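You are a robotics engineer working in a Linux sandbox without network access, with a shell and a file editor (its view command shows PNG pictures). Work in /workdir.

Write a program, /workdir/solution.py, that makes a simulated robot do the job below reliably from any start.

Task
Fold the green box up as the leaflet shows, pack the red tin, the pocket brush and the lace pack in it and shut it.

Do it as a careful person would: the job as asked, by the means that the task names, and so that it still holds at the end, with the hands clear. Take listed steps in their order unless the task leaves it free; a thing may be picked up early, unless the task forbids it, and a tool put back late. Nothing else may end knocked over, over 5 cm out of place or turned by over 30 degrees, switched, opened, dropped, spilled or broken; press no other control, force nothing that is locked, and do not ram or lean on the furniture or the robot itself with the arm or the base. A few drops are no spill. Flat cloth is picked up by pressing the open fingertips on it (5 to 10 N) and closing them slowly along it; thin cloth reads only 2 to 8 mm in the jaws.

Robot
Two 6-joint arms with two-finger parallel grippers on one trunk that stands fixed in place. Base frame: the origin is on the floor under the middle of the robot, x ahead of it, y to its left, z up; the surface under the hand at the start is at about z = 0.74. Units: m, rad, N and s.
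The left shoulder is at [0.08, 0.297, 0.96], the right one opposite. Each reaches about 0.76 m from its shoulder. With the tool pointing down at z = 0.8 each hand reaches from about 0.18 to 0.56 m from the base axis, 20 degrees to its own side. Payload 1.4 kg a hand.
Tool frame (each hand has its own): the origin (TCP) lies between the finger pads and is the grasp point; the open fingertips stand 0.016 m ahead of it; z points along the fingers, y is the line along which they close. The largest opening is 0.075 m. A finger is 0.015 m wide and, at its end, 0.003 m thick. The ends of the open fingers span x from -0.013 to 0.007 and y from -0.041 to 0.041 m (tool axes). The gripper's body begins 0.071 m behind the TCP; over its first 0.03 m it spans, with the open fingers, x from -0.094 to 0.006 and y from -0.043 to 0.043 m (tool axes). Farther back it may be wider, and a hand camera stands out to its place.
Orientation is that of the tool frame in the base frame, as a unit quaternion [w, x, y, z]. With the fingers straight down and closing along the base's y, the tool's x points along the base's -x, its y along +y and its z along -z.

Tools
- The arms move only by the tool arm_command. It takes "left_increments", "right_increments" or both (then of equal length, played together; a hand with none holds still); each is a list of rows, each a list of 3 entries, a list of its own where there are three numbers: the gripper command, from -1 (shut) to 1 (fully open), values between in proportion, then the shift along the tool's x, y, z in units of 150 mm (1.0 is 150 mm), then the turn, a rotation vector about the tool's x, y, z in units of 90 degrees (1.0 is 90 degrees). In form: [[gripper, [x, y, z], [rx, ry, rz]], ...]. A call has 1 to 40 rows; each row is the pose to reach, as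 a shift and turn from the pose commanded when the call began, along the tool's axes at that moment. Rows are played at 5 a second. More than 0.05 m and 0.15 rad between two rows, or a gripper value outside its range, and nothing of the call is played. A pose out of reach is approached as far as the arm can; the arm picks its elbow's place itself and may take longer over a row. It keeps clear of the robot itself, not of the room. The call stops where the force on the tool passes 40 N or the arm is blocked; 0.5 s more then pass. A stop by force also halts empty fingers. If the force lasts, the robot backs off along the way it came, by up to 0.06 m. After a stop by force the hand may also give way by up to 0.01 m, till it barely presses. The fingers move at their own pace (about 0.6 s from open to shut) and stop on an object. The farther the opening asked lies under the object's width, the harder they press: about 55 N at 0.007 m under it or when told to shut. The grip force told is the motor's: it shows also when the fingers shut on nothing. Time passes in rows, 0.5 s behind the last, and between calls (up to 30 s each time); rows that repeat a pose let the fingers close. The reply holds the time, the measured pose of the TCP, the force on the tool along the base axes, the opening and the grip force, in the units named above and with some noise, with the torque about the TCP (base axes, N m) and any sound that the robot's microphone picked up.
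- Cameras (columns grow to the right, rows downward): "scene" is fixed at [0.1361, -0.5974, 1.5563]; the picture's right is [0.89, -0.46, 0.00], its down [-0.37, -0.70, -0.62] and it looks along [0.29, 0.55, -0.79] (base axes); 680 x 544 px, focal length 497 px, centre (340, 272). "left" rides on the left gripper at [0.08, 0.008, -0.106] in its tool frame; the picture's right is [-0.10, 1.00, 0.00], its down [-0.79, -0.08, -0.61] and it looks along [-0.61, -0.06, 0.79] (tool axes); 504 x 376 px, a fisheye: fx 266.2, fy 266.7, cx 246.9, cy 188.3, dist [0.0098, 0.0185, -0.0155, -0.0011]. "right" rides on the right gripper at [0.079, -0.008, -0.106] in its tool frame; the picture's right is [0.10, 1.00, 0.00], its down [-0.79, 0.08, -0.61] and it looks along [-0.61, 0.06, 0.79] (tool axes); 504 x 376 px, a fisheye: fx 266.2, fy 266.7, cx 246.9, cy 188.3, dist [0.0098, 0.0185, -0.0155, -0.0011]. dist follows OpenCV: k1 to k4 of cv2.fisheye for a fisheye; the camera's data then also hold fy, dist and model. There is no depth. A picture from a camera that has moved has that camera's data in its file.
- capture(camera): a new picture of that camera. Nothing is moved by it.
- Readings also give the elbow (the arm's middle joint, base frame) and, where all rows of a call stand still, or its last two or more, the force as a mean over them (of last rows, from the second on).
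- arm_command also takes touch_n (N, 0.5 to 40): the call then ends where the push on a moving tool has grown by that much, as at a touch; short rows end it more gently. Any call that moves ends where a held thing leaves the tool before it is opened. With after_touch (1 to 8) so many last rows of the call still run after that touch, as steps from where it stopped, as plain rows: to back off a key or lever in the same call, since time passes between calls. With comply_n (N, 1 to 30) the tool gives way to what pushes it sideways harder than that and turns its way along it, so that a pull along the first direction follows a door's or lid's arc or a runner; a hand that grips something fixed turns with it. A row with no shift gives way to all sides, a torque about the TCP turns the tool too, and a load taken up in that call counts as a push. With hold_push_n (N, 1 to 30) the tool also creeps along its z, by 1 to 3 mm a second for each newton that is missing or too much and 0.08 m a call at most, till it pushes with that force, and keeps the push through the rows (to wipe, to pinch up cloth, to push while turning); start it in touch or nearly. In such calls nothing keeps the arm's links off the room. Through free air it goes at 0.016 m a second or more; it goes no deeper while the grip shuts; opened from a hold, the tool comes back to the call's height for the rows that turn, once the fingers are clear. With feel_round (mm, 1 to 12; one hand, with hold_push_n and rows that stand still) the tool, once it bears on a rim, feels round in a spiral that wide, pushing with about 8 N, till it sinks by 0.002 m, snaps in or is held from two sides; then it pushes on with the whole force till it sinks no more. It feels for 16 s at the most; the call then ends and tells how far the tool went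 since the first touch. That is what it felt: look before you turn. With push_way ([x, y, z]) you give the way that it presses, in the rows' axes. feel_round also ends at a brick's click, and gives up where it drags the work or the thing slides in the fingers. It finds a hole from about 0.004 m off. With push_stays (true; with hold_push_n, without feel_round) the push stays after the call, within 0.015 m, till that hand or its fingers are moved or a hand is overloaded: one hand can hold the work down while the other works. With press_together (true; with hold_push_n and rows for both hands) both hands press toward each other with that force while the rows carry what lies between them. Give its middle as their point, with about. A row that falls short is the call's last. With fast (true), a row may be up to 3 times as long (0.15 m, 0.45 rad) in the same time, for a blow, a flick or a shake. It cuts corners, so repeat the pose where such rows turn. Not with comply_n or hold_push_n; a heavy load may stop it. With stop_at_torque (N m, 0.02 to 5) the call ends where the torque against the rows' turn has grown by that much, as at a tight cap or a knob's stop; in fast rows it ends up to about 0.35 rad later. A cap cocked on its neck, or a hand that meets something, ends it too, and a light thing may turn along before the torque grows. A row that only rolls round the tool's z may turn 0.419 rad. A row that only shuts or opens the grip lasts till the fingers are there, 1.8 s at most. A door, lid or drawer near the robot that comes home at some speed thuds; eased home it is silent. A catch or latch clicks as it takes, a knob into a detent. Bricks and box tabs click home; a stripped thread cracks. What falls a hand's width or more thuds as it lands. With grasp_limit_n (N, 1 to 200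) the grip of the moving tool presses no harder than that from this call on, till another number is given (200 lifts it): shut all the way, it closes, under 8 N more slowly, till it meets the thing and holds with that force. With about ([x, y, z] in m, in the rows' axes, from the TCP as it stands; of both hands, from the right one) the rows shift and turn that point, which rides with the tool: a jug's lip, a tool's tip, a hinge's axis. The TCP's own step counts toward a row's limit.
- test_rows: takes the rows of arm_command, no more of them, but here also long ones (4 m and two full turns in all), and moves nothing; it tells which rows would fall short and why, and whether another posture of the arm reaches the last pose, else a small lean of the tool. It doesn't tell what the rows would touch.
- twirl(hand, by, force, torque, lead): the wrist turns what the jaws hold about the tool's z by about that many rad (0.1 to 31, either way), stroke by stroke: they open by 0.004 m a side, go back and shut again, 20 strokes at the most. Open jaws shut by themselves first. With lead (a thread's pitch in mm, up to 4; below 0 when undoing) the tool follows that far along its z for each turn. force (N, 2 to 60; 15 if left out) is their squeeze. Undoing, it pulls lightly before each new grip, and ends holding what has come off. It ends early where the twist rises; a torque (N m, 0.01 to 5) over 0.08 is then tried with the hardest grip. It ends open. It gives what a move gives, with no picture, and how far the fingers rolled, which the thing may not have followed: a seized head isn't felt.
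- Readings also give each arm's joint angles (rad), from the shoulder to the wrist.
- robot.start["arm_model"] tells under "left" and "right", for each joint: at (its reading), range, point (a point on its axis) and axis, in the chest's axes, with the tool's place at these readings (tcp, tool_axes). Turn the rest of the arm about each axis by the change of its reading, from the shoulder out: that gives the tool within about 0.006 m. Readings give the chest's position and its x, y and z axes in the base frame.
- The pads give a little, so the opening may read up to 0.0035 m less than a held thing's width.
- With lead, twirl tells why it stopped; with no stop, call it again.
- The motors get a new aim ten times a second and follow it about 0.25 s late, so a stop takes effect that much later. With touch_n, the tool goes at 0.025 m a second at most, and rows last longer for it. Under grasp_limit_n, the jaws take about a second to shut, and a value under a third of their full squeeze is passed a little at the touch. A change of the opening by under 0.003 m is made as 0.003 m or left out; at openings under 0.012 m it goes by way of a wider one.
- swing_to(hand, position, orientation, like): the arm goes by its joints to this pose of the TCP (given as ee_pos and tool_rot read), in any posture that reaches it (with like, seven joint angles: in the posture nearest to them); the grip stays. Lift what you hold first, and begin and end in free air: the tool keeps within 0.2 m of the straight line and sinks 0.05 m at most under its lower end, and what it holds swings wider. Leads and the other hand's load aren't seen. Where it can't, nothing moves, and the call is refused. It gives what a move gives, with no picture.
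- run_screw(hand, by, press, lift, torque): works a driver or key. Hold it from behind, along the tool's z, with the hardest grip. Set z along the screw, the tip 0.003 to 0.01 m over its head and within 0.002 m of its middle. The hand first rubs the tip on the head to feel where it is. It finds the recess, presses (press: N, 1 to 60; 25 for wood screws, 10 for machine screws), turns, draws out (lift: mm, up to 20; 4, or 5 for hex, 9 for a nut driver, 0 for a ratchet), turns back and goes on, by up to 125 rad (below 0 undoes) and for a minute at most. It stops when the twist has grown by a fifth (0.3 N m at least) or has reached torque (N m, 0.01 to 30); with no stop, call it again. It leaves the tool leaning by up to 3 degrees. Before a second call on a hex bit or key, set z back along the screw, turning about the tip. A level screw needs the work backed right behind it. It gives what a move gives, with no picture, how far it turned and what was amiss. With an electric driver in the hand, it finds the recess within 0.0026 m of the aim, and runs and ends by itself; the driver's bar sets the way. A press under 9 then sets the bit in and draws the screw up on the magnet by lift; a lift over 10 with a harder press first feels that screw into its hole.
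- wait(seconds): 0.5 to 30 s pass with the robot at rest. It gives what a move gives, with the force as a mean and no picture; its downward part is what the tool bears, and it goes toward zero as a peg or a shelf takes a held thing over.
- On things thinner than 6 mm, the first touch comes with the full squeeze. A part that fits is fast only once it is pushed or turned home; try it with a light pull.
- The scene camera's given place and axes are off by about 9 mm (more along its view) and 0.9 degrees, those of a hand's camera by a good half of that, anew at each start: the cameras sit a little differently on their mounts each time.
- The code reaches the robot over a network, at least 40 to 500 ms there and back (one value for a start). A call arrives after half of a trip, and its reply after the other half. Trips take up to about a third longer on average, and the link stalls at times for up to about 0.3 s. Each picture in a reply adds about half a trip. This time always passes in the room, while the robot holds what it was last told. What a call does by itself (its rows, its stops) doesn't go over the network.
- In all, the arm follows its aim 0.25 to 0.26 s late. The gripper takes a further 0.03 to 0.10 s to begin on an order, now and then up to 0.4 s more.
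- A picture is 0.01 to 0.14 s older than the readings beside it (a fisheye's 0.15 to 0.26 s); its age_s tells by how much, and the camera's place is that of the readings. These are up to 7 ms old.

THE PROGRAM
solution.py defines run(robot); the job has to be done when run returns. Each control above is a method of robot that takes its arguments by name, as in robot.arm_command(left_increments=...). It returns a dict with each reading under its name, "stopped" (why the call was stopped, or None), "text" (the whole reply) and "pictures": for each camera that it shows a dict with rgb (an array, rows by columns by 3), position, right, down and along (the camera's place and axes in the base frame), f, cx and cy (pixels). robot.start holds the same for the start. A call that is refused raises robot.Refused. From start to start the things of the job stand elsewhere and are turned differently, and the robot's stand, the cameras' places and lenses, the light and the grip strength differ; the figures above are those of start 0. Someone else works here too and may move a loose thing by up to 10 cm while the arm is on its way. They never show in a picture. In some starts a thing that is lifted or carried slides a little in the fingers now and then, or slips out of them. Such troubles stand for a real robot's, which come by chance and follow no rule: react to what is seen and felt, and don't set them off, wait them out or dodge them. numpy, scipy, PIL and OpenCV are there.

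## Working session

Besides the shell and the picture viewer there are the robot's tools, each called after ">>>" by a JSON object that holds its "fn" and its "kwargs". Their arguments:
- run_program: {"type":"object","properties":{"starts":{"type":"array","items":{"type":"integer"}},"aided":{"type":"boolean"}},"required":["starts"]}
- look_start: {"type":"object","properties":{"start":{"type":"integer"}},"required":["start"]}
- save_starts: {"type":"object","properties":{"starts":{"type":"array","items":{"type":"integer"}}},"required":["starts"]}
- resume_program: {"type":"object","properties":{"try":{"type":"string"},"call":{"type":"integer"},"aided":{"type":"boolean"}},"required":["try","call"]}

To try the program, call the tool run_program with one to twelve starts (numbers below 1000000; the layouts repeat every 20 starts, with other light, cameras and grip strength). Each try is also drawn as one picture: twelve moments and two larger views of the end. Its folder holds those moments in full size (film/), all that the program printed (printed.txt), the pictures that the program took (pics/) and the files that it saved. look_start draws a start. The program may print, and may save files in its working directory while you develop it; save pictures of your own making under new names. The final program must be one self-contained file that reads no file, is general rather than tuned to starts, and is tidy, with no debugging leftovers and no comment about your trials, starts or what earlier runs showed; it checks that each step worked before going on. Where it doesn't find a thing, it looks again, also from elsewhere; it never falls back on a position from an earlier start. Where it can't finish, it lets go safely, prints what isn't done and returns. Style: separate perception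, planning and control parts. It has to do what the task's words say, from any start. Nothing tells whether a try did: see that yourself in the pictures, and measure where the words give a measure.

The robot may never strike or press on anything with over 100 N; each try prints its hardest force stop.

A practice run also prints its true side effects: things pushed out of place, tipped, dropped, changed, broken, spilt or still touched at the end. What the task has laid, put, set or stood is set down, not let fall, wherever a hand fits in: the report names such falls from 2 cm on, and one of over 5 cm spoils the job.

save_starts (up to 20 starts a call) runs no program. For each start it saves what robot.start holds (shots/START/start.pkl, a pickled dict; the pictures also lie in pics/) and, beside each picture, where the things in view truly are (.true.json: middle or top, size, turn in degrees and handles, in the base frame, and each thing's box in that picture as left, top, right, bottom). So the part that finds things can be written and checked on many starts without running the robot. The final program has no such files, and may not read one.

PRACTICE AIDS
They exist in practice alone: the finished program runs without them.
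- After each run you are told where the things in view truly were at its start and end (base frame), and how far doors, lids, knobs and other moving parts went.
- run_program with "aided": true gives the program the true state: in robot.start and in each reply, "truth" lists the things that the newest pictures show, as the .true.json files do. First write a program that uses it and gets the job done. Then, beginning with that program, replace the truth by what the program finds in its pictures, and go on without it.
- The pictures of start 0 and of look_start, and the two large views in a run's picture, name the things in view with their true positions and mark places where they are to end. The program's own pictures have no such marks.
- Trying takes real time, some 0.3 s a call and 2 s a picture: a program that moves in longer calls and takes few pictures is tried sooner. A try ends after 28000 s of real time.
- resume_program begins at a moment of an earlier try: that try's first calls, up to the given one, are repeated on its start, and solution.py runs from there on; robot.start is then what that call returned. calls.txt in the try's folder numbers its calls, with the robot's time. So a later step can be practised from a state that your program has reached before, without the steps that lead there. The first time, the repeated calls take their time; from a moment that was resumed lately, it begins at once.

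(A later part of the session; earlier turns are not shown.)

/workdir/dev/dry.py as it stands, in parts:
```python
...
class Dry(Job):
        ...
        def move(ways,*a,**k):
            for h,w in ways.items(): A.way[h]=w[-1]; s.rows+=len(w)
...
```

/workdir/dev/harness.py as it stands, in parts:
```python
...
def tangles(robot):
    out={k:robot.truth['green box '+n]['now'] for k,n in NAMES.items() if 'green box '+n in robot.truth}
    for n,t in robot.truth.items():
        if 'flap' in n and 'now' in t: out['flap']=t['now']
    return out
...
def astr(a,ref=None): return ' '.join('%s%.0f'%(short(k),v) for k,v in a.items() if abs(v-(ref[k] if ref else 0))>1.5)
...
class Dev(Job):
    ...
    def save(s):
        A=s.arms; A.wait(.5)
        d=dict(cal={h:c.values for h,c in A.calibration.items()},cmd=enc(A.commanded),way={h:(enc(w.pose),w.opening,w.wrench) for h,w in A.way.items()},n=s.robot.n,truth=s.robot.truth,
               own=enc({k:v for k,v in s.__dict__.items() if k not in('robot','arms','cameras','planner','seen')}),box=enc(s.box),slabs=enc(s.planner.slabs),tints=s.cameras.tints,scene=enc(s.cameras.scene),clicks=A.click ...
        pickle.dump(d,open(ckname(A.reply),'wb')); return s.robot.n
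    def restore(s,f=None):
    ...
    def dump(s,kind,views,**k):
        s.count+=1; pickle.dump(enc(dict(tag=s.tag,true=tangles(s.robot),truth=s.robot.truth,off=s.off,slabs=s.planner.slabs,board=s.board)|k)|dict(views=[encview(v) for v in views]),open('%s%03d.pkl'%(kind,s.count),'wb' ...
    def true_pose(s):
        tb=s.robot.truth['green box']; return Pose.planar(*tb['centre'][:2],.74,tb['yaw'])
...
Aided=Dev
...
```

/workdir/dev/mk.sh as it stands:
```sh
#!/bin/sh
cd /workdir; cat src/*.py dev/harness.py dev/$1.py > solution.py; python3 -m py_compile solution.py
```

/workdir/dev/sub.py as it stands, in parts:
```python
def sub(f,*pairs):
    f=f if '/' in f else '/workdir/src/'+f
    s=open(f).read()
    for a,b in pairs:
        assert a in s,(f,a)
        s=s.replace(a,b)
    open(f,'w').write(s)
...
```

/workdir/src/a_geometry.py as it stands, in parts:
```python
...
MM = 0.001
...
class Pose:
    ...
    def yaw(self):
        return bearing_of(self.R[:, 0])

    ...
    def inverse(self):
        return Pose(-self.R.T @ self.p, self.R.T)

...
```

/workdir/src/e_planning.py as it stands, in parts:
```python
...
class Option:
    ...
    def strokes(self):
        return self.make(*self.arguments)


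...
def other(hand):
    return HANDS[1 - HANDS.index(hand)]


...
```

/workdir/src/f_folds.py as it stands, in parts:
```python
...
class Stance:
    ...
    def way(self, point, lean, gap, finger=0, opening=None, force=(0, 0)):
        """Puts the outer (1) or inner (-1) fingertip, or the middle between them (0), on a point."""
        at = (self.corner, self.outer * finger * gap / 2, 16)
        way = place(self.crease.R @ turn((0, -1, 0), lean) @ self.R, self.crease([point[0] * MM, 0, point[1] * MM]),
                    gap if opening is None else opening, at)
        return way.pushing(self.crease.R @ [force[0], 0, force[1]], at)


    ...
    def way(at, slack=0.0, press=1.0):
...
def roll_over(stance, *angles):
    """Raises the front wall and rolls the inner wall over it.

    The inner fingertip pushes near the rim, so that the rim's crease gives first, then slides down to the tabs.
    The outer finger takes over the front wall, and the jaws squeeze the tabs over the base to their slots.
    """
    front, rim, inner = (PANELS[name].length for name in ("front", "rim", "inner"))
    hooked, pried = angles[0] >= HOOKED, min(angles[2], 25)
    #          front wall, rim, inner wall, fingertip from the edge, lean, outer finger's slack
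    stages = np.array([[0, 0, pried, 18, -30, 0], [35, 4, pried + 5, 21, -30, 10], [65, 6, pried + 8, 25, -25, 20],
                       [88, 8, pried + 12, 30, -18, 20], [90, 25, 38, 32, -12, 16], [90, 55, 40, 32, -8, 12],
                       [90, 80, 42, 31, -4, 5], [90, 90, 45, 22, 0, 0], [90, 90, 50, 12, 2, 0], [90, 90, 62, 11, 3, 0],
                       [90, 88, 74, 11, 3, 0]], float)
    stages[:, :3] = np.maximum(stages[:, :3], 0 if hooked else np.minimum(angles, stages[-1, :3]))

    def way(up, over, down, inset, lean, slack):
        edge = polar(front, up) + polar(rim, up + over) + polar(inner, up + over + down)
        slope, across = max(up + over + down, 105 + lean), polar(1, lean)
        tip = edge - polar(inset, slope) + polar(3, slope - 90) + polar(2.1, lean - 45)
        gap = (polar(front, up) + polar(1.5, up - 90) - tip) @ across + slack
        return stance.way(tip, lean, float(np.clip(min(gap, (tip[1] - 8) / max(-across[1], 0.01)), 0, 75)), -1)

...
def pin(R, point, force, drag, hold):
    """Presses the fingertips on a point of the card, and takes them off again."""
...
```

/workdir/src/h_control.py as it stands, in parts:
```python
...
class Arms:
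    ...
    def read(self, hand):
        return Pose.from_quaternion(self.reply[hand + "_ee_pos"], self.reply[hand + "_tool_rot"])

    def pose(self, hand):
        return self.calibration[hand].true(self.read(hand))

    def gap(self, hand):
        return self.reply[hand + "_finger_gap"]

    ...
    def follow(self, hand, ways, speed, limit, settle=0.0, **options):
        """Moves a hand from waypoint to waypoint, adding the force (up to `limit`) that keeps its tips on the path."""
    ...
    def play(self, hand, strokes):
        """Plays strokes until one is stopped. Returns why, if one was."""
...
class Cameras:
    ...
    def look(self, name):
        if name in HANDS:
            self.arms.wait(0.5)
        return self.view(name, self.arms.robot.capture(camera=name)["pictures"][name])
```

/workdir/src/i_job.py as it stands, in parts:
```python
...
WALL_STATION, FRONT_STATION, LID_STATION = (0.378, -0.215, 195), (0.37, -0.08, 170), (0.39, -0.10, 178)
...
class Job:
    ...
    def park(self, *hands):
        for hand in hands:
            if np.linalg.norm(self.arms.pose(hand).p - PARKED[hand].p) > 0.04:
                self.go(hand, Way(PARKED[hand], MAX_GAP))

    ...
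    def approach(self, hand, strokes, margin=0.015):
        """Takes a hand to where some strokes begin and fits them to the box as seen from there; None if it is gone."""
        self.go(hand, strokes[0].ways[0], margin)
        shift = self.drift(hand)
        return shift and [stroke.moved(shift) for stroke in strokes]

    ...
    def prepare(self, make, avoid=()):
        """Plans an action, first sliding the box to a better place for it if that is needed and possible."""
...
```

```bash
cd /workdir && cat src/e_planning.py src/b_arm.py
```

```text
# =============================================================================
# Planning: waypoints, free space and ways through it
# =============================================================================

TIP, TIP_CORNERS = (0, 0, 16), (-5.5, 6.5)
DOWN = axes_zx(-UP, (-1, 0, 0))
HAND_CAMERA, SIGHT_LINE = np.array([0.08, 0.0, -0.106]), unit([-0.37, 0.0, 0.93])
TABLE_BEGINS = 0.25


class Way:
    """A waypoint: a true tool pose, the opening, the wrench that the tool exerts and the folds that it has made there."""

    def __init__(self, pose, opening, wrench=None, folds=None):
        self.pose, self.opening, self.folds = pose, opening, folds
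        self.wrench = np.zeros(6) if wrench is None else wrench

    def pushing(self, force, at=TIP):
        """The same waypoint with a force exerted at a point of the tool (mm)."""
        force = np.asarray(force, float)
        return Way(self.pose, self.opening, self.wrench + np.r_[force, cross(self.pose.R @ at * MM, force)], self.folds)

    def folding(self, folds):
        return Way(self.pose, self.opening, self.wrench, folds)

    def moved(self, shift):
        return Way(shift @ self.pose, self.opening, (self.wrench.reshape(2, 3) @ shift.R.T).ravel(), self.folds)

    def backed(self, distance):
        """The waypoint some mm back along the fingers."""
        return Way(self.pose.shifted(-self.pose.R[:, 2] * distance * MM), self.opening, None, self.folds)

    def raised(self, height):
        return Way(self.pose.shifted(UP * height * MM), self.opening, None, self.folds)


def place(R, point, opening, at=TIP):
    """The waypoint that puts a point of the tool (mm) on a point of the room, with an opening in mm."""
    return Way(Pose(np.asarray(point) - R @ at * MM, R), opening * MM)


class Stroke:
    """Waypoints played at a speed in mm a row, and a pause after them.

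    A firm stroke may use so many N to keep its path. From a carrying stroke on, the jaws stay shut until the next stroke.
    """

    def __init__(self, ways, speed=10, hold=0.0, firm=0.0, until_click=False, carrying=False, **options):
        self.ways, self.speed, self.hold, self.firm = ways, speed, hold, firm
        self.until_click, self.carrying, self.options = until_click, carrying, options

    def moved(self, shift):
        stroke = copy.copy(self)
        stroke.ways = [way.moved(shift) for way in self.ways]
        return stroke


class Option:
    """One way to do something, whose strokes are worked out only when asked for."""

    def __init__(self, penalty, make, *arguments, pins=None, outcome=None):
        self.penalty, self.make, self.arguments, self.pins, self.outcome = penalty, make, arguments, pins, outcome

    def strokes(self):
        return self.make(*self.arguments)


class Pins:
    """Options for steadying the box with the other hand, `during` some strokes that bring it to `folds`."""

    def __init__(self, options, touched, folds=None, during=slice(None), need=9.0):
        self.options, self.touched, self.folds, self.during, self.need = options, touched, folds or {}, during, need


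class Action:
    """All the options for one step, what the fingers may touch in it, and the folds that it should leave."""

    def __init__(self, name, options, touched, outcome=None, hands=HANDS):
        self.name, self.options, self.touched, self.outcome, self.hands = name, options, touched, outcome or {}, hands


class Plan:
    """The chosen option, with the hand that does it and the other hand's pin."""

    def __init__(self, action, hand, option, pin, rating):
        self.action, self.hand, self.option, self.strokes, self.pin = action, hand, option, option.strokes, pin
        self.rating, self.worth, self.outcome = rating, rating - option.penalty, option.outcome or action.outcome


class Slab:
    """A cuboid to keep clear of."""

    def __init__(self, pose, size):
        self.pose, self.half = pose, np.array(size) / 2

    def distance(self, points):
        outside = abs((points - self.pose.p) @ self.pose.R) - self.half
        return np.linalg.norm(np.maximum(outside, 0), axis=-1) + np.minimum(outside.max(-1), 0)


ROBOT_PLATE = Slab(Pose((-0.025, 0, 0.775)), (0.35, 0.8, 0.2))
ROBOT_POST = Slab(Pose((0, 0, 1.3)), (0.08, 0.08, 0.8))


def other(hand):
    return HANDS[1 - HANDS.index(hand)]


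def nearer_hand(point):
    return min(HANDS, key=lambda hand: np.linalg.norm(point - ARM_BASE[hand]))


class Planner:
    """Judges and finds moves among the box, the other things on the table and the robot itself."""

    def __init__(self, arms):
        self.arms, self.slabs = arms, {}
        self.box, self.frames = None, []

    def set_box(self, box, *or_else):
        """Sets the box to plan for, and other states that it may be in and that are to be kept clear of too."""
        self.box, self.frames = box, [named for state in (box, *or_else) for named in state.frames().items()]

    def clearance(self, hand, way, touched=None):
        """The least gap to things in the room; the fingers may meet the table and what is `touched`."""
        centres, radii = arm_balls(hand, way.pose, way.opening)
        skip = 0 if touched is None else FINGER_COUNT
        gaps = centres[:, 2] - TABLE_Z
        gaps[:skip] = np.inf
        for name, frame in self.box.folded(way.folds).frames().items() if way.folds else self.frames:
            local = (centres - frame.p) @ frame.R
            gap = np.hypot(np.maximum(PANELS[name].beyond(local[:, :2]), 0), local[:, 2]) - CARD / 2
            if skip and (name in touched or frame.R[2, 2] > 0.995 and frame.p[2] < TABLE_Z + 2 * CARD):
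                gap[:skip] = np.inf
            gaps = np.minimum(gaps, gap)
        for name, slab in self.slabs.items():
            first = skip if skip and name in touched else 0
            gaps[first:] = np.minimum(gaps[first:], slab.distance(centres[first:]))
        return float((gaps - radii).min())

    def self_clearance(self, hand, command, opening, partner):
        """What is left of the gap that the robot keeps between a commanded hand and the rest of itself."""
        centres, radii = arm_balls(hand, command, opening)
        gaps = np.minimum(ROBOT_PLATE.distance(centres), ROBOT_POST.distance(centres)) - 0.01
        gaps[-4:] = np.inf
        gaps[:-11] = np.minimum(gaps[:-11], np.linalg.norm(centres[:-11, None] - centres[-5:], axis=-1).min(1) - 0.06)
        if partner is not None:
            others, sizes = partner
            gaps = np.minimum(gaps, (np.linalg.norm(centres[:, None] - others, axis=-1) - sizes).min(1) - 0.015)
        return float((gaps - radii).min())

    def balls(self, hand, *ways):
        """The balls of an arm as the other arm has to keep clear of them, both where it is and where it is told to be."""
        poses = [(way.pose, way) for way in ways if way.wrench.any()] + [(self.arms.command(hand, way), way) for way in ways]
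        centres, radii = map(np.array, zip(*[arm_balls(hand, pose, way.opening) for pose, way in poses]))
        radii[:, WRIST_BALLS] += 0.016
        return centres.reshape(-1, 3), radii.ravel()

    def rate(self, hand, strokes, touched=(), partner=None, floor=-np.inf, shift=None):
        """How comfortable a move is: 1 is ample, below 0 cannot be done. `partner` is the other arm's balls."""
        ways = [way for stroke in strokes for way in stroke.ways]
        ways = [stroke.ways[-1] for stroke in strokes][::-1] + ways[::max(1, len(ways) // 8)]
        rating, rolls, commands = 1.0, [], []
        for k, way in enumerate(ways):
            ways[k] = way.moved(shift) if shift else way
            if Posture(hand, ways[k].pose).margin < -0.25:
                return -1.0
            commands.append(self.arms.command(hand, ways[k], 1))
            posture = Posture(hand, commands[-1])
            rolls.append(posture.joints[5])
            rating = min(rating, (posture.margin - 0.03) / 0.25)
            if rating <= floor:
                return rating
        if np.abs(np.diff(rolls[len(strokes):])).max(initial=0) > 2.0:
            return -1.0
        for way, command in zip(ways, commands):
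            for pose in (command, way.pose) if partner else (command,):
                rating = min(rating, self.self_clearance(hand, pose, way.opening, partner) / 0.012)
            rating = min(rating, self.clearance(hand, way, touched) / 0.012) if rating > floor else rating
            if rating <= floor:
                break
        return rating

    def with_box(self, box):
        planner = copy.copy(self)
        planner.set_box(box)
        return planner

    def plan(self, action, least=0.0, pose=None, enough=np.inf):
        """The best way to do an action, or None; with `pose`, as if the box stood there."""
        planner, shift = self, None
        if pose:
            planner, shift = self.with_box(Box(pose, self.box.angles)), pose @ self.box.pose.inverse()
        best, worth = None, -np.inf
        for option in sorted(action.options, key=lambda option: option.penalty):
            for hand in action.hands:
                floor = max(worth + option.penalty, least)
                if floor >= 1 or best and best.rating >= enough:
                    return best
                rating, pin = planner.rate(hand, option.strokes, action.touched, None, floor, shift), None
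                if rating > floor and option.pins:
                    steady, pin = planner.beside(hand, option, floor, shift)
                    rating = min(rating, steady) if pin else rating - option.pins.need
                if rating > floor:
                    best, worth = Plan(action, hand, option, pin, rating), rating - option.penalty
        return best

    def beside(self, hand, option, floor, shift):
        """The best pin for the other hand that stays clear of a move, with its rating."""
        pins = option.pins
        ways = [way for stroke in option.strokes[pins.during] for way in stroke.ways]
        ways = ways[::max(1, len(ways) // 5)] + [stroke.ways[-1] for stroke in option.strokes[pins.during]]
        partner = self.balls(hand, *[way.moved(shift) if shift else way for way in ways])
        planner, best, worth = self.with_box(self.box.folded(pins.folds)), (0.0, None), -np.inf
        for pin in sorted(pins.options, key=lambda option: option.penalty):
            if max(worth + pin.penalty, floor) >= 1:
                break
            least = max(worth + pin.penalty, floor)
            rating = planner.rate(other(hand), pin.strokes[1:2], pins.touched, partner, least, shift)
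            if rating > least and self.rate(other(hand), pin.strokes[:1], pins.touched, None, 0.1, shift) > 0.1:
                best, worth = (rating, pin.strokes), rating - pin.penalty
        return best

    def elbow_room(self, pose):
        """The least gap between the card and what else stands about, were the box at a pose."""
        frames = Box(pose, self.box.angles).frames()
        points = np.vstack([frame(EDGES[name][0][::3]) for name, frame in frames.items()])
        return min(slab.distance(points).min() for slab in [ROBOT_PLATE, *self.slabs.values()])

    def places(self, station):
        """Places on the table to which the box can slide freely, those nearest to a station first."""
        def remoteness(place):
            return np.linalg.norm(place * [0.0015, 0.001, 0.003])

        here = self.box.pose
        on_lid = self.box.angles["front"] > 60 and self.box.angles["back"] < 10
        corners = np.array([[x, y, 0] for x in (-88, 88) for y in (-82, 240 if on_lid else 82)]) * MM
        wanted = min(0.008, self.elbow_room(here) - 0.003)
        changes = np.array(list(itertools.product(range(-45, 76, 15), range(-400, 401, 20), range(-40, 41, 8))), float)
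        for dx, dy, yaw in sorted(changes, key=remoteness):
            pose = station.nudged(np.array([dx * MM, dy * MM, 0, 0, 0, math.radians(yaw)]))
            if (abs(pose.p[1]) < 0.3 and pose(corners)[:, 0].min() > TABLE_BEGINS and self.elbow_room(pose) > 0.01
                    and all(self.elbow_room(here.towards(pose, share)) > wanted for share in (0.2, 0.4, 0.6, 0.8))):
                yield pose

    def viewpoint(self, hand, target, bearing, lean=0.0, pitch=0.0, distance=0.29):
        """A waypoint from which a hand's camera, facing a bearing, sees a point clear of the fingers; or None."""
        heading = bearing_of(target - ARM_BASE[hand])
        for farther, more in itertools.product((0, 0.06), (0, 8, 16, 24, 36, 48)):
            R = (turn(UP, heading) @ turn((1, 0, 0), lean) @ turn((0, 1, 0), -pitch - more)
                 @ turn(UP, np.clip(wrap(bearing - heading), -100, 100)) @ DOWN)
            way = Way(Pose(target - R @ (HAND_CAMERA + (distance + farther) * SIGHT_LINE), R), MAX_GAP)
            if self.rate(hand, [Stroke([way])], floor=0.6) > 0.6 and self.clearance(hand, way) > 0.03:
                return way
        return None

    def lifted(self, hand, way, height):
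        """A reachable waypoint about `height` above another."""
        inward = unit((ARM_BASE[hand] - way.pose.p) * [1, 1, 0])
        for pull in np.arange(0, 0.2, 0.02):
            pose = way.pose.shifted(UP * height + inward * pull)
            if Posture(hand, self.arms.calibration[hand].read(pose, 1)).margin > 0.05:
                return Way(pose, way.opening)
        return way

    def sweep(self, hand, start, goal):
        """Waypoints along which the joints turn evenly."""
        arm = self.arms.calibration[hand]
        first, last = (Posture(hand, arm.read(way.pose)).joints for way in (start, goal))
        count = math.ceil(max(np.max(abs(last - first) * [1.6, 1.6, 1.3, 1, 1, 1]) / 0.115, 1))
        return [Way(arm.true(forward(hand, first + (last - first) * share)),
                    start.opening + (goal.opening - start.opening) * share)
                for share in np.arange(1, count) / count] + [goal]

    def transit(self, hand, goal, margin=0.015):
        """A free way from where a hand is to a waypoint, lifted as high as that takes."""
        start = Way(self.arms.way[hand].pose, self.arms.way[hand].opening)
        partner = self.balls(other(hand), self.arms.way[other(hand)])

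        def room(way):
            return min(self.clearance(hand, way),
                       self.self_clearance(hand, self.arms.command(hand, way, 1), way.opening, partner) + 0.01)

        wanted = min(margin, room(start) - 0.002, room(goal) - 0.002)
        best = (-np.inf, None)
        for level in (None, 0.86, 0.9, 0.95, 1.0, 1.06):
            stops = [start, goal]
            if level:
                stops[1:1] = [self.lifted(hand, way, level - way.pose.p[2]) for way in stops if way.pose.p[2] < level]
            path = [way for a, b in zip(stops, stops[1:]) for way in self.sweep(hand, a, b)]
            gap = min(map(room, path))
            if gap >= wanted:
                return path
            best = max(best, (gap, path), key=lambda found: found[0])
        return best[1]


# =============================================================================
# Arm model
# =============================================================================

ARM_BASE = {"left": np.array([0.06, 0.3, 0.96]), "right": np.array([0.06, -0.3, 0.96])}
UPPER_ARM, FOREARM, WRIST_LINK = 0.264, 0.2522, 0.074
WRIST_IN_TOOL = np.array([-0.044, 0.0, -0.1663])
JOINT_STIFFNESS = np.array([70.0, 80.0, 75.0, 10.0, 9.5, 10.0])
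MAX_GAP = 0.075
TIP_AHEAD = 0.016


class Posture:
    """The elbow-up posture in which an arm holds its tool at a pose."""

    def __init__(self, hand, pose):
        base, x, z = ARM_BASE[hand], pose.R[:, 0], pose.R[:, 2]
        wrist = pose(WRIST_IN_TOOL)
        heading = math.atan2(wrist[1] - base[1], wrist[0] - base[0])
        out = np.array([math.cos(heading), math.sin(heading), 0.0])
        side = np.array([-out[1], out[0], 0.0])
        swing = math.asin(max(-1.0, min(1.0, z @ side)))
        pitch = math.atan2(z @ out, z[2]) % (2 * math.pi)
        link = math.sin(pitch) * out + math.cos(pitch) * UP
        back = math.cos(pitch) * out - math.sin(pitch) * UP
        roll = math.atan2(cross(back, x) @ z, back @ x)
        shoulder, knuckle = base + 0.02 * out, wrist - WRIST_LINK * link
        r, height = (knuckle - shoulder) @ out, knuckle[2] - shoulder[2]
        span = math.hypot(r, height)
        bend = math.acos(max(-1.0, min(1.0, (span ** 2 - UPPER_ARM ** 2 - FOREARM ** 2) / (2 * UPPER_ARM * FOREARM))))
        lift = math.atan2(r, height) - math.atan2(FOREARM * math.sin(bend), UPPER_ARM + FOREARM * math.cos(bend))
        elbow = shoulder + UPPER_ARM * (math.sin(lift) * out + math.cos(lift) * UP)
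        nod = pitch - lift - bend - 0.24
        self.joints = np.array([heading, lift, bend + 0.24, nod, swing, roll])
        self.points = [base, shoulder, elbow, knuckle, wrist, wrist]
        self.axes = [UP, side, side, side, back, z]
        self.margin = min((UPPER_ARM + FOREARM - 0.004 - span) * 10, 2.814 - bend, 1.536 - abs(nod),
                          1.536 - abs(swing), 2.059 - abs(roll), 2.059 - lift, lift + 1.536)
        self.masses = [(1.5, (shoulder + elbow) / 2), (1.0, (elbow + knuckle) / 2), (0.45, knuckle), (0.4, wrist),
                       (0.7, wrist + 0.07 * z)]

    def torques(self, wrench, origin):
        return np.array([axis @ (wrench[3:] + cross(origin - point, wrench[:3]))
                         for point, axis in zip(self.points, self.axes)])

    def stiffness(self, point):
        """The force that it takes to hold a point of the tool off its place, per metre."""
        jacobian = np.array([cross(axis, point - origin) for origin, axis in zip(self.points, self.axes)])
        return np.linalg.inv(jacobian.T @ (jacobian / JOINT_STIFFNESS[:, None]) + np.eye(3) / 2000)

    def turned(self, pose, changes):
        for point, axis, change in list(zip(self.points, self.axes, changes))[::-1]:
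            pose = Pose.hinge(point, axis * change) @ pose
        return pose

    def gravity_torques(self):
        return np.array([sum(9.81 * m * cross(UP, c - point) @ axis for m, c in self.masses[first:])
                         for first, point, axis in zip((0, 0, 1, 3, 4, 4), self.points, self.axes)])


def forward(hand, joints):
    """The tool pose at given joint angles."""
    heading, lift, elbow, nod, swing, roll = joints
    out = np.array([math.cos(heading), math.sin(heading), 0.0])

    def pitched(angle):
        return math.sin(angle) * out + math.cos(angle) * UP

    link, back = pitched(lift + elbow + nod), pitched(lift + elbow + nod + math.pi / 2)
    wrist = (ARM_BASE[hand] + 0.02 * out + UPPER_ARM * pitched(lift) + FOREARM * pitched(lift + elbow - 0.24)
             + WRIST_LINK * link)
    z = math.cos(swing) * link + math.sin(swing) * cross(UP, out)
    R = axes_zx(z, math.cos(roll) * back + math.sin(roll) * cross(z, back))
    return Pose(wrist - R @ WRIST_IN_TOOL, R)


# Balls (x, y, z, radius in mm, tool frame) that cover one finger, from its pad outward, and the rest of the hand.
FINGER_BALLS = np.array([[4, 1.5, 13, 3], [-1, 1.5, 13, 3], [-6, 1.5, 13, 3], [3, 3, 3, 4], [-15, 3, 3, 4],
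                         [1, 5.5, -12, 6], [-14, 5.5, -12, 6], [-28, 5.5, -12, 6], [-2, 10, -28, 10], [-22, 10, -28, 10],
                         [-42, 10, -30, 10], [-6, 15, -46, 14], [-34, 15, -48, 14], [-62, 15, -54, 12],
                         [-6, 15, -64, 14], [-42, 15, -64, 14], [-80, 15, -65, 13]]) * MM
HAND_BALLS = np.array([[x, y, -86, 16] for x in (-9, -32, -56, -79) for y in (-30, 0, 30)]
                      + [[-44, 0, -112, 34], [-44, 0, -140, 34], [-44, 0, -166, 38],
                         [25, 0, -115, 10], [52, 0, -115, 10], [83, 0, -112, 20]]) * MM
FINGER_COUNT, WRIST_BALLS = 2 * len(FINGER_BALLS), slice(-11, -9)


def arm_balls(hand, pose, gap):
    """Centres and radii of balls that cover an arm; the fingers' come first."""
    finger = FINGER_BALLS + [0, gap / 2, 0, 0]
    tool = np.vstack([finger, finger * [1, -1, 1, 1], HAND_BALLS])
    posture = Posture(hand, pose)
    _, shoulder, elbow, knuckle, wrist, _ = posture.points
    links = [wrist + 0.05 * posture.axes[4], wrist - 0.05 * posture.axes[4], *np.linspace(knuckle, elbow, 5),
             *np.linspace(elbow, shoulder, 5)[1:]]
    return np.vstack([pose(tool[:, :3]), links]), np.r_[tool[:, 3], 0.034, 0.034, np.full(9, 0.05)]


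class Calibration:
    """Maps what an arm's motors report to where its tool and camera truly are."""

    MEAN = np.r_[np.zeros(6), np.radians([0.03, 0.04, 0.75, 0.2]), np.zeros(6)]
    SPREAD = np.r_[np.radians([1.2, 1.2, 1.2, 2.2, 2.0, 2.0]), np.radians([0.03, 0.05, 0.3, 0.3]),
                   [0.006] * 3, [0.008] * 3]

    def __init__(self, hand, values=None):
        self.hand = hand
        self.values = self.MEAN.copy() if values is None else values

    def true(self, read, posture=None):
        posture = posture or Posture(self.hand, read)
        return posture.turned(read, self.values[:6] + np.r_[0, self.values[6:10], 0] * posture.gravity_torques())

    def read(self, true, rounds=3):
        read = true
        for _ in range(rounds):
            read = read.nudged(true.minus(self.true(read)))
        return read

    def mount(self, nominal):
        return nominal.nudged(self.values[10:])
```

```bash
cd /workdir && ls runs/057_start3 | head -30; grep -n "roll\|pry" runs/057_start3/log.txt | tail -12 | cut -c1-220; grep -n "roll\|pry" runs/057_start8/log.txt | tail -12| cut -c1-220;  grep -n "roll\|seat" runs/057_start6/log.txt runs/056_start0/log.txt | cut -c1-220; cat dev/all.py
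```

```text
app002.pkl
app004.pkl
app006.pkl
app008.pkl
app010.pkl
app012.pkl
app014.pkl
app016.pkl
app017.pkl
app019.pkl
app021.pkl
app023.pkl
app024.pkl
app026.pkl
app027.pkl
app029.pkl
app031.pkl
app032.pkl
app034.pkl
app036.pkl
app038.pkl
app040.pkl
app041.pkl
app043.pkl
app044.pkl
app046.pkl
app048.pkl
app050.pkl
app051.pkl
app053.pkl
3:71 t150 o3 pry r r0.57 p1.34#41 ~1: s+15 | v3 0.90 at (527,-19,146) d [1 1] -0.1
6:125 t268 o9 pry r r1.00 p0.00#0 ~2: s-25 | v3 0.89 at (378,-208,196) d [ 4 -1] 0.5
20:370 t850 o35 pry r r0.81 p0.45#2 ~1: in12 | v3 0.86 at (378,-237,218) d [0 0] 0.2
21:391 t923 o37 pry r r0.81 p0.45#2 ~1: in16 | v3 0.86 at (378,-236,218) d [0 0] 0.0
25:476 t1146 o42 roll l r0.43 p0.00#0 pin ~2 ~1: fr52 ri24 in91 fe+85 TRUE ri33 in84 be+71 | v5 0.82 at (379,-85,194) d [ 9 -4] -7.3
27:544 t1263 o45 roll l r0.52 p0.00#0 pin ~1 ~2:  TRUE ri35 in83 be+71 | v5 0.78 at (370,-80,187) d [ 7 -7] -7.3
30:643 t1477 o52 roll l r0.72 p0.08#2 pin ~2 ~2: s+91 TRUE ri35 in82 be+71 be-52 | v5 0.76 at (368,43,165) d [ 5 -6] 2.8
33:740 t1696 o59 roll l r0.85 p0.23#6 pin ~1 ~2: ri23 in96 s-89 TRUE ri35 in82 be+72 be-52 | v5 0.69 at (381,-18,191) d [33 -2] 4.7
35:823 t1882 o64 roll l r0.91 p0.30#0 pin ~1 ~1: ri25 s+92 TRUE ri35 in83 be+72 be-52 | v5 0.70 at (366,39,180) d [4 0] -5.8
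36:FAILED rolling the front wall over: it stands at 51 degrees
3:70 t155 o3 pry r r0.58 p0.45#47 ~3: s+11 | v3 0.98 at (480,-49,196) d [-3  0] -0.5
4:91 t204 o5 pry r r0.54 p0.45#47 ~1: s+18 | v3 0.92 at (480,-50,196) d [0 1] -0.2
7:147 t334 o11 pry r r1.00 p0.00#0 ~0: s-18 | v3 0.75 at (371,-217,196) d [5 1] 1.1
23:416 t965 o39 pry r r0.92 p0.50#5 ~3: in13 | v3 0.90 at (373,-232,202) d [ 0 -1] 0.0
24:437 t1039 o41 pry r r0.91 p0.50#5 ~2: in19 | v3 0.90 at (373,-231,202) d [ 0 -1] 0.0
26:518 t1235 o46 roll l r0.65 p0.00#0 pin ~1 ~4: fr54 ri57 in57 fe+92 TRUE ri33 in83 | v5 0.76 at (360,14,173) d [-3  3] 3.0
27:576 t1334 o49 roll l r0.89 p0.00#0 pin ~1 ~3: fr36 ri60 s+90 fe+89 fe-85 TRUE ri34 in82 | v3 0.70 at (361,57,169) d [  4 -43] -4.2
28:642 t1462 o52 roll l r0.80 p0.08#2 pin ~3 ~2: fr47 ri58 in66 be+86 s-91 TRUE fr52 ri34 in83 be-74 | v5 0.75 at (358,64,172) d [ 5 -6] 3.4
29:661 t1507 o54 roll l r1.00 p0.30#0 pin ~MOVED: fr52 ri38 in80 s-90 TRUE be-74 | v5 0.84 at (356,64,173) d [1 0] 0.3
31:726 t1637 o57 roll l r1.00 p0.30#0 pin ~1 ~2: fr29 ri36 in84 fe-86 TRUE be-74 | v5 0.65 at (338,23,177) d [13 43] 4.1
32:FAILED rolling the front wall over: it stands at 29 degrees
runs/057_start6/log.txt:23:456 t1122 o38 roll r r0.63 p0.00#7 pin ~1 ~2: fr89 ri88 in90 s+90 TRUE ri78 in101 | v5 0.95 at (376,-177,7) d [-1  2] 0.2
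runs/057_start6/log.txt:24:471 t1157 o40 seat r r1.00 p0.00#0 ~1:  | v3 0.91 at (377,-177,7) d [1 0] 0.0
runs/057_start6/log.txt:25:472 DONE roll_front t1158 fr90 ri90 in89 s+90 fe+90 be+89 s-90 fe-90 be-89
runs/056_start0/log.txt:29:560 t1368 o51 roll l r0.75 p0.00#0 pin ~2 ~1: fr87 ri96 in90 fe+89 fe-90 TRUE fr90 ri82 in98 | v5 0.84 at (370,-86,170) d [0 4] -0.7
runs/056_start0/log.txt:30:574 t1398 o53 seat r r1.00 p0.00#0 ~1:  | v3 0.72 at (370,-87,170) d [0 1] 0.1
runs/056_start0/log.txt:31:575 DONE roll_front t1399 fr90 ri94 in85 s+90 fe+90 be+84 s-90 fe-90 be-74
import glob
for f in sorted(glob.glob('/workdir/src/*.py'))+['/workdir/dev/harness.py']: exec(compile(open(f).read(),f,'exec'))
def offline(ck=None,cls=None,start=9):
    class R: start=None; Refused=Exception
    R.start=pickle.load(open('/workdir/shots/%d/start.pkl'%start,'rb')); J=(cls or Aided)(R())
    if ck is not None: J.restore(max(glob.glob('/workdir/ck/%s*'%ck),key=os.path.getmtime))
    return J
```

```bash
cd /workdir && cat > dev/x2.py <<'EOF'
def run(robot):
    J=Aided(robot); J.restore(); A=J.arms; J.station=FRONT_STATION; A.clicks=0
    plan=J.prepare(roll_action); h=plan.hand; g=other(h); st=plan.option.arguments[0]
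    J.park(h); pin=J.approach(g,plan.pin); A.play(g,pin[:2]); S=J.approach(h,plan.strokes); t0=J.true_pose()
    fr=(S[0].ways[0].pose@plan.strokes[0].ways[0].pose.inverse())@st.crease; rec=[]
    print(J.save(),h,plan.action.options.index(plan.option),astr(tangles(J.robot)))
    def pk(tag):
        J.cameras.look('scene'); t=tangles(J.robot); d=t0.inverse()@J.true_pose(); I=fr.inverse(); P=I@A.pose(h); W=I@A.way[h].pose; gap=A.gap(h)
        a=lambda P,gap,f:(P(np.array([st.corner*MM,st.outer*f*gap/2,.016]))*1000)[[0,2]]
        rec.append((tag,t,P.p,P.R,gap,d.p,d.yaw()))
        print(tag,'%.0f %.0f %.0f'%(t['front'],t['rim'],t['inner']),'in',a(P,gap,-1).round(),'lag',(a(P,gap,-1)-a(W,A.way[h].opening,-1)).round(),'out',a(P,gap,1).round(),'eff',(I.R@A.effort[h])[[0,2]].round(),'box',(d.p[:2]*1000).round(),'%.0f'%d.yaw(),'fe %.0f %.0f'%(t[('front ear',1)],t[('front ear',-1)]))
    A.play(h,S[:1]); pk('s')
    for k in (1,2):
        W=S[k].ways
        for i in range(0,len(W),3):
            A.follow(h,W[i:i+3],S[k].speed,S[k].firm); pk('%d.%d'%(k,i))
    A.play(h,S[3:4]); pk('pinch')
    pickle.dump(rec,open('rec.pkl','wb'))
EOF
sh dev/mk.sh x2
```

```text
(no output)
```

>>> {"fn": "resume_program", "kwargs": {"try": "057_start3", "call": 407, "aided": true}}

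```text
start 3: the program ran to its end; ended at 1086 s after 58 calls; force stops 0; side effects: wj box is still touched; wj box front is still touched; wj box inner is still touched; picture: runs/058_start3/film.png
truly, at the start (base frame, m): green box middle [0.519, -0.04, 0.741], turned 143.0 degrees; red tin middle [0.589, 0.328, 0.757], turned 96.0 degrees; green box inside top [0.518, -0.042, 0.743], turned 143.0 degrees; pocket brush middle [0.504, 0.319, 0.758], turned 96.0 degrees; lace pack middle [0.424, 0.311, 0.756], turned 96.0 degrees; green box right back ear middle [0.358, -0.054, 0.741], turned to 0.0 degrees (shut 90.0, open 0.0); green box right lid wing middle [0.3, -0.151, 0.741], turned to 0.0 degrees (shut 90.0, open 0.0); green box right side middle [0.423, 0.032, 0.741], turned to -0.0 degrees (shut 90.0, open 0.0); green box back wall middle [0.453, -0.129, 0.741], turned to -0.0 degrees (shut 90.0, open 0.0); green box lid middle [0.39, -0.213, 0.741], turned to 0.0 degrees (shut 90.0, open 0.0); green box right front ear middle [0.488, 0.118, 0.741], turned to -0.0 degrees (shut 90.0, open 0.0); green box lid flap middle [0.329, -0.294, 0.741], turned to 0.0 degrees (shut 90.0, open 0.0); green box front wall middle [0.586, 0.048, 0.741], turned to -0.0 degrees (shut 90.0, open 0.0); green box left lid wing middle [0.475, -0.282, 0.741], turned to 0.0 degrees (shut 90.0, open 0.0); green box left back ear middle [0.551, -0.199, 0.741], turned to 0.0 degrees (shut 90.0, open 0.0); green box wall top middle [0.605, 0.074, 0.741], turned to -0.0 degrees (shut 90.0, open 0.0)
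truly, at the end (base frame, m): green box middle [0.377, -0.102, 0.742], turned -161.0 degrees; red tin middle [0.589, 0.328, 0.757], turned 96.0 degrees; green box inside top [0.378, -0.103, 0.743], turned -161.0 degrees; pocket brush middle [0.504, 0.319, 0.758], turned 96.0 degrees; lace pack middle [0.424, 0.311, 0.756], turned 96.0 degrees; green box front wall middle [0.351, -0.025, 0.771], turned to 90.6 degrees (shut 90.0, open 0.0); green box inner wall middle [0.353, -0.031, 0.775], turned to 123.5 degrees (shut 90.0, open 0.0); green box wall top middle [0.352, -0.028, 0.802], turned to 55.8 degrees (shut 90.0, open 0.0); green box right front ear middle [0.294, -0.048, 0.77], turned to 90.0 degrees (shut 90.0, open 0.0); green box left front ear middle [0.41, -0.008, 0.77], turned to 90.0 degrees (shut 90.0, open 0.0); green box right back ear middle [0.345, -0.197, 0.77], turned to 87.8 degrees (shut 90.0, open 0.0); green box left back ear middle [0.461, -0.156, 0.77], turned to 89.4 degrees (shut 90.0, open 0.0); green box back wall middle [0.413, -0.206, 0.741], turned to 0.0 degrees (shut 90.0, open 0.0); green box right side middle [0.292, -0.131, 0.771], turned to 91.6 degrees (shut 90.0, open 0.0); green box left side middle [0.464, -0.072, 0.771], turned to 90.4 degrees (shut 90.0, open 0.0); green box lid middle [0.448, -0.306, 0.741], turned to -0.0 degrees (shut 90.0, open 0.0)
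truly, parts that move: green box right back ear turns from 90 (shut) to 0 (open) degrees: 0 at the start, -64.5 to 149.2 on the way, 87.8 at the end; green box right lid wing turns from 90 (shut) to 0 (open) degrees: 0 at the start, 0 to 0.2 on the way, 0.2 at the end; green box right side turns from 90 (shut) to 0 (open) degrees: -0 at the start, -0 to 158.2 on the way, 91.6 at the end; green box back wall turns from 90 (shut) to 0 (open) degrees: -0 at the start, -0.9 to 0.1 on the way, 0 at the end; green box lid turns from 90 (shut) to 0 (open) degrees: 0 at the start, 0 to 0.2 on the way, -0 at the end; green box right front ear turns from 90 (shut) to 0 (open) degrees: -0 at the start, -64.2 to 150.5 on the way, 90 at the end; green box lid flap turns from 90 (shut) to 0 (open) degrees: 0 at the start, 0 to 0 on the way, 0 at the end; green box front wall turns from 90 (shut) to 0 (open) degrees: -0 at the start, -1.9 to 90.6 on the way, 90.6 at the end
416 left 0 in16 s+92 fe+88 be+88 s-90 fe-89 be-89
s 0 -0 16 in [127.  -1.] lag [-0.  4.] out [127.  -1.] eff [0. 0.] box [0. 0.] -0 fe 88 89
1.0 8 7 25 in [104.  37.] lag [ 7. -6.] out [104.  37.] eff [-2.  0.] box [0. 0.] -0 fe 88 89
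1.3 42 13 47 in [40. 90.] lag [-4.  6.] out [62. 78.] eff [-3. -1.] box [0. 0.] -0 fe 88 89
1.6 75 10 41 in [-5. 95.] lag [-7.  6.] out [31. 80.] eff [-1. -2.] box [0. 0.] -0 fe 89 89
1.9 83 9 40 in [-17.  93.] lag [-8.  7.] out [22. 79.] eff [-1. -3.] box [0. 0.] -0 fe 89 89
2.0 90 9 40 in [-20.  83.] lag [-1.  3.] out [21. 72.] eff [-1. -5.] box [0. 0.] -0 fe 90 90
2.3 90 15 70 in [-27.  67.] lag [0. 1.] out [15. 60.] eff [-1. -6.] box [0. 0.] -0 fe 90 90
2.6 90 11 108 in [-31.  50.] lag [-2. -2.] out [ 5. 46.] eff [-1. -5.] box [0. 0.] -0 fe 90 90
2.9 88 10 126 in [-31.  37.] lag [ 0. -2.] out [ 2. 36.] eff [ 0. -4.] box [0. 0.] -0 fe 90 90
2.12 89 7 136 in [-33.  25.] lag [ 2. -3.] out [ 4. 26.] eff [-0. -3.] box [0. 0.] -0 fe 90 90
2.15 90 8 139 in [-32.  21.] lag [-1.  1.] out [ 1. 23.] eff [ 0. -3.] box [0. 0.] -0 fe 90 90
2.18 90 20 136 in [-26.  15.] lag [-2. -0.] out [ 2. 17.] eff [ 1. -4.] box [0. 1.] -0 fe 90 90
2.21 90 28 133 in [-23.  12.] lag [-1. -3.] out [ 2. 13.] eff [ 1. -3.] box [0. 1.] -0 fe 90 90
pinch 91 56 124 in [-9. 12.] lag [-3. -2.] out [ 0. 13.] eff [0. 0.] box [0. 1.] -0 fe 90 90
```

```bash
cd /workdir && cat dev/sub.py && python3 - <<'EOF'
exec(open('dev/sub.py').read())
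import re
s=open('src/f_folds.py').read()
a=s.index('    stages = np.array([[0, 0, pried'); b=s.index('    stages[:, :3] = np.max')
s=s[:a]+'''    stages = np.array([[0, 0, pried, 18, -30, 0], [35, 6, pried + 12, 24, -30, 10], [65, 8, pried + 18, 35, -25, 20],
                       [88, 8, 38, 46, -18, 20], [90, 25, 42, 47, -12, 16], [90, 55, 38, 46, -8, 14],
                       [90, 82, 32, 43, -4, 12], [90, 90, 45, 24, 0, 2], [90, 90, 50, 12, 2, 0], [90, 90, 62, 11, 3, 0],
                       [90, 88, 74, 11, 3, 0]], float)
'''+s[b:]
open('src/f_folds.py','w').write(s)
EOF
cat > dev/x2.py <<'EOF'
def run(robot):
    J=Aided(robot); J.restore(); A=J.arms; J.station=FRONT_STATION; A.clicks=0
    plan=J.prepare(roll_action); h=plan.hand; g=other(h); st=plan.option.arguments[0]
    if not A.way[g].wrench.any():
        J.park(h); pin=J.approach(g,plan.pin); A.play(g,pin[:2])
    S=J.approach(h,plan.strokes); t0=J.true_pose()
    fr=(S[0].ways[0].pose@plan.strokes[0].ways[0].pose.inverse())@st.crease; rec=[]
    print(J.save(),h,plan.action.options.index(plan.option),astr(tangles(J.robot)))
    def pk(tag):
        J.cameras.look('scene'); t=tangles(J.robot); d=t0.inverse()@J.true_pose(); I=fr.inverse(); P=I@A.pose(h); W=I@A.way[h].pose; gap=A.gap(h)
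        a=lambda P,gap,f:(P(np.array([st.corner*MM,st.outer*f*gap/2,.016]))*1000)[[0,2]]
        f=lambda v:','.join('%.0f'%x for x in v)
        print(tag,'%.0f %.0f %.0f'%(t['front'],t['rim'],t['inner']),'in',f(a(P,gap,-1)),'lag',f(a(P,gap,-1)-a(W,A.way[h].opening,-1)),'out',f(a(P,gap,1)),'eff',f((I.R@A.effort[h])[[0,2]]),'box',f([*d.p[:2]*1000,d.yaw()]),'c%d'%A.clicks)
    A.play(h,S[:1])
    for k in (1,2):
        W=S[k].ways
        for i in range(0,len(W),3):
            A.follow(h,W[i:i+3],S[k].speed,S[k].firm); pk('%d.%d'%(k,i))
    A.play(h,S[3:4]); pk('pinch')
    for w in S[4].ways:
        if A.clicks<2: A.move({h:[w,w]},5); pk('lever')
EOF
sh dev/mk.sh x2
```

```text
def sub(f,*pairs):
    f=f if '/' in f else '/workdir/src/'+f
    s=open(f).read()
    for a,b in pairs:
        assert a in s,(f,a)
        s=s.replace(a,b)
    open(f,'w').write(s)
def swap(f,start,end,new):
    f=f if '/' in f else '/workdir/src/'+f
    s=open(f).read(); i=s.index(start); j=s.index(end,i+1) if end else len(s)
    open(f,'w').write(s[:i]+new+s[j:])
```

>>> {"fn": "resume_program", "kwargs": {"try": "058_start3", "call": 416, "aided": true}}

```text
start 3: the program ran to its end; ended at 1127 s after 61 calls; force stops 0; side effects: wj box is still touched; wj box inner is still touched; picture: runs/059_start3/film.png
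truly, at the start (base frame, m): green box middle [0.519, -0.04, 0.741], turned 143.0 degrees; red tin middle [0.589, 0.328, 0.757], turned 96.0 degrees; green box inside top [0.518, -0.042, 0.743], turned 143.0 degrees; pocket brush middle [0.504, 0.319, 0.758], turned 96.0 degrees; lace pack middle [0.424, 0.311, 0.756], turned 96.0 degrees; green box right back ear middle [0.358, -0.054, 0.741], turned to 0.0 degrees (shut 90.0, open 0.0); green box right lid wing middle [0.3, -0.151, 0.741], turned to 0.0 degrees (shut 90.0, open 0.0); green box right side middle [0.423, 0.032, 0.741], turned to -0.0 degrees (shut 90.0, open 0.0); green box back wall middle [0.453, -0.129, 0.741], turned to -0.0 degrees (shut 90.0, open 0.0); green box lid middle [0.39, -0.213, 0.741], turned to 0.0 degrees (shut 90.0, open 0.0); green box right front ear middle [0.488, 0.118, 0.741], turned to -0.0 degrees (shut 90.0, open 0.0); green box lid flap middle [0.329, -0.294, 0.741], turned to 0.0 degrees (shut 90.0, open 0.0); green box front wall middle [0.586, 0.048, 0.741], turned to -0.0 degrees (shut 90.0, open 0.0); green box left lid wing middle [0.475, -0.282, 0.741], turned to 0.0 degrees (shut 90.0, open 0.0); green box left back ear middle [0.551, -0.199, 0.741], turned to 0.0 degrees (shut 90.0, open 0.0); green box wall top middle [0.605, 0.074, 0.741], turned to -0.0 degrees (shut 90.0, open 0.0)
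truly, at the end (base frame, m): green box middle [0.377, -0.102, 0.741], turned -161.0 degrees; red tin middle [0.589, 0.328, 0.757], turned 96.0 degrees; green box inside top [0.378, -0.103, 0.743], turned -161.0 degrees; pocket brush middle [0.504, 0.319, 0.758], turned 96.0 degrees; lace pack middle [0.424, 0.311, 0.756], turned 96.0 degrees; green box inner wall middle [0.35, -0.023, 0.799], turned to 109.6 degrees (shut 90.0, open 0.0); green box wall top middle [0.341, 0.003, 0.796], turned to 9.0 degrees (shut 90.0, open 0.0); green box front wall middle [0.346, -0.011, 0.767], turned to 61.5 degrees (shut 90.0, open 0.0); green box right front ear middle [0.293, -0.047, 0.77], turned to 88.8 degrees (shut 90.0, open 0.0); green box left front ear middle [0.411, -0.012, 0.77], turned to 98.8 degrees (shut 90.0, open 0.0); green box right back ear middle [0.345, -0.197, 0.77], turned to 87.8 degrees (shut 90.0, open 0.0); green box left back ear middle [0.461, -0.155, 0.77], turned to 89.4 degrees (shut 90.0, open 0.0); green box back wall middle [0.414, -0.206, 0.742], turned to 0.0 degrees (shut 90.0, open 0.0); green box right side middle [0.292, -0.131, 0.771], turned to 91.8 degrees (shut 90.0, open 0.0); green box left side middle [0.463, -0.072, 0.771], turned to 91.6 degrees (shut 90.0, open 0.0); green box lid middle [0.448, -0.306, 0.742], turned to -0.0 degrees (shut 90.0, open 0.0)
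truly, parts that move: green box right back ear turns from 90 (shut) to 0 (open) degrees: 0 at the start, 0 to 87.8 on the way, 87.8 at the end; green box right lid wing turns from 90 (shut) to 0 (open) degrees: 0 at the start, 0 to 0.2 on the way, 0.2 at the end; green box right side turns from 90 (shut) to 0 (open) degrees: -0 at the start, -0 to 91.8 on the way, 91.8 at the end; green box back wall turns from 90 (shut) to 0 (open) degrees: -0 at the start, -0.2 to -0 on the way, 0 at the end; green box lid turns from 90 (shut) to 0 (open) degrees: 0 at the start, 0 to 0.2 on the way, -0 at the end; green box right front ear turns from 90 (shut) to 0 (open) degrees: -0 at the start, -0 to 88.9 on the way, 88.8 at the end; green box lid flap turns from 90 (shut) to 0 (open) degrees: 0 at the start, 0 to 0 on the way, 0 at the end; green box front wall turns from 90 (shut) to 0 (open) degrees: -0 at the start, -0 to 65.3 on the way, 61.5 at the end
nearest ck /workdir/ck/1029.3_0.303_0.103_0.788_0.379_-0.133_0.753.pkl
420 left 0 in16 s+92 fe+88 be+88 s-90 fe-89 be-89
1.0 7 8 28 in 102,37 lag 9,-9 out 102,37 eff -3,0 box 0,0,-0 c0
1.3 37 14 63 in 34,81 lag -4,4 out 58,68 eff -3,-1 box 0,0,-0 c0
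1.6 51 14 83 in 3,77 lag -2,2 out 33,65 eff -2,-3 box 0,0,-0 c0
1.9 55 13 88 in -4,73 lag -1,0 out 24,63 eff -2,-3 box 0,0,-0 c0
2.0 58 12 92 in -8,70 lag -1,0 out 21,63 eff -2,-2 box 0,0,-0 c0
2.3 61 12 98 in -13,66 lag 0,1 out 16,61 eff -2,-3 box 0,0,-0 c0
2.6 58 11 106 in -14,61 lag 4,3 out 19,58 eff -3,-6 box 0,0,-0 c0
2.9 61 11 108 in -18,58 lag 10,14 out 15,57 eff -5,-11 box 0,0,-0 c0
2.12 64 10 108 in -23,56 lag 11,27 out 13,58 eff -4,-11 box 0,1,-0 c0
2.15 65 10 108 in -24,55 lag 7,35 out 11,57 eff -3,-12 box 0,1,-0 c0
2.18 65 10 109 in -22,55 lag 3,39 out 8,56 eff -2,-12 box 0,1,-0 c0
2.21 64 10 109 in -20,55 lag 2,40 out 7,56 eff -2,-12 box 0,1,-0 c0
pinch 62 9 109 in -11,58 lag -6,43 out -11,58 eff 0,0 box 0,1,-0 c0
lever 62 9 110 in -8,53 lag -2,38 out -8,53 eff 0,0 box 0,1,-0 c0
lever 62 9 110 in -5,49 lag -0,34 out -5,49 eff 0,0 box 0,1,-0 c0
lever 62 9 110 in -3,49 lag -1,34 out -3,49 eff 0,0 box 0,1,-0 c0
lever 62 9 110 in -3,49 lag -4,34 out -3,49 eff 0,0 box 0,1,-0 c0
lever 62 9 110 in -3,49 lag -5,34 out -3,49 eff 0,0 box 0,1,-0 c0
```

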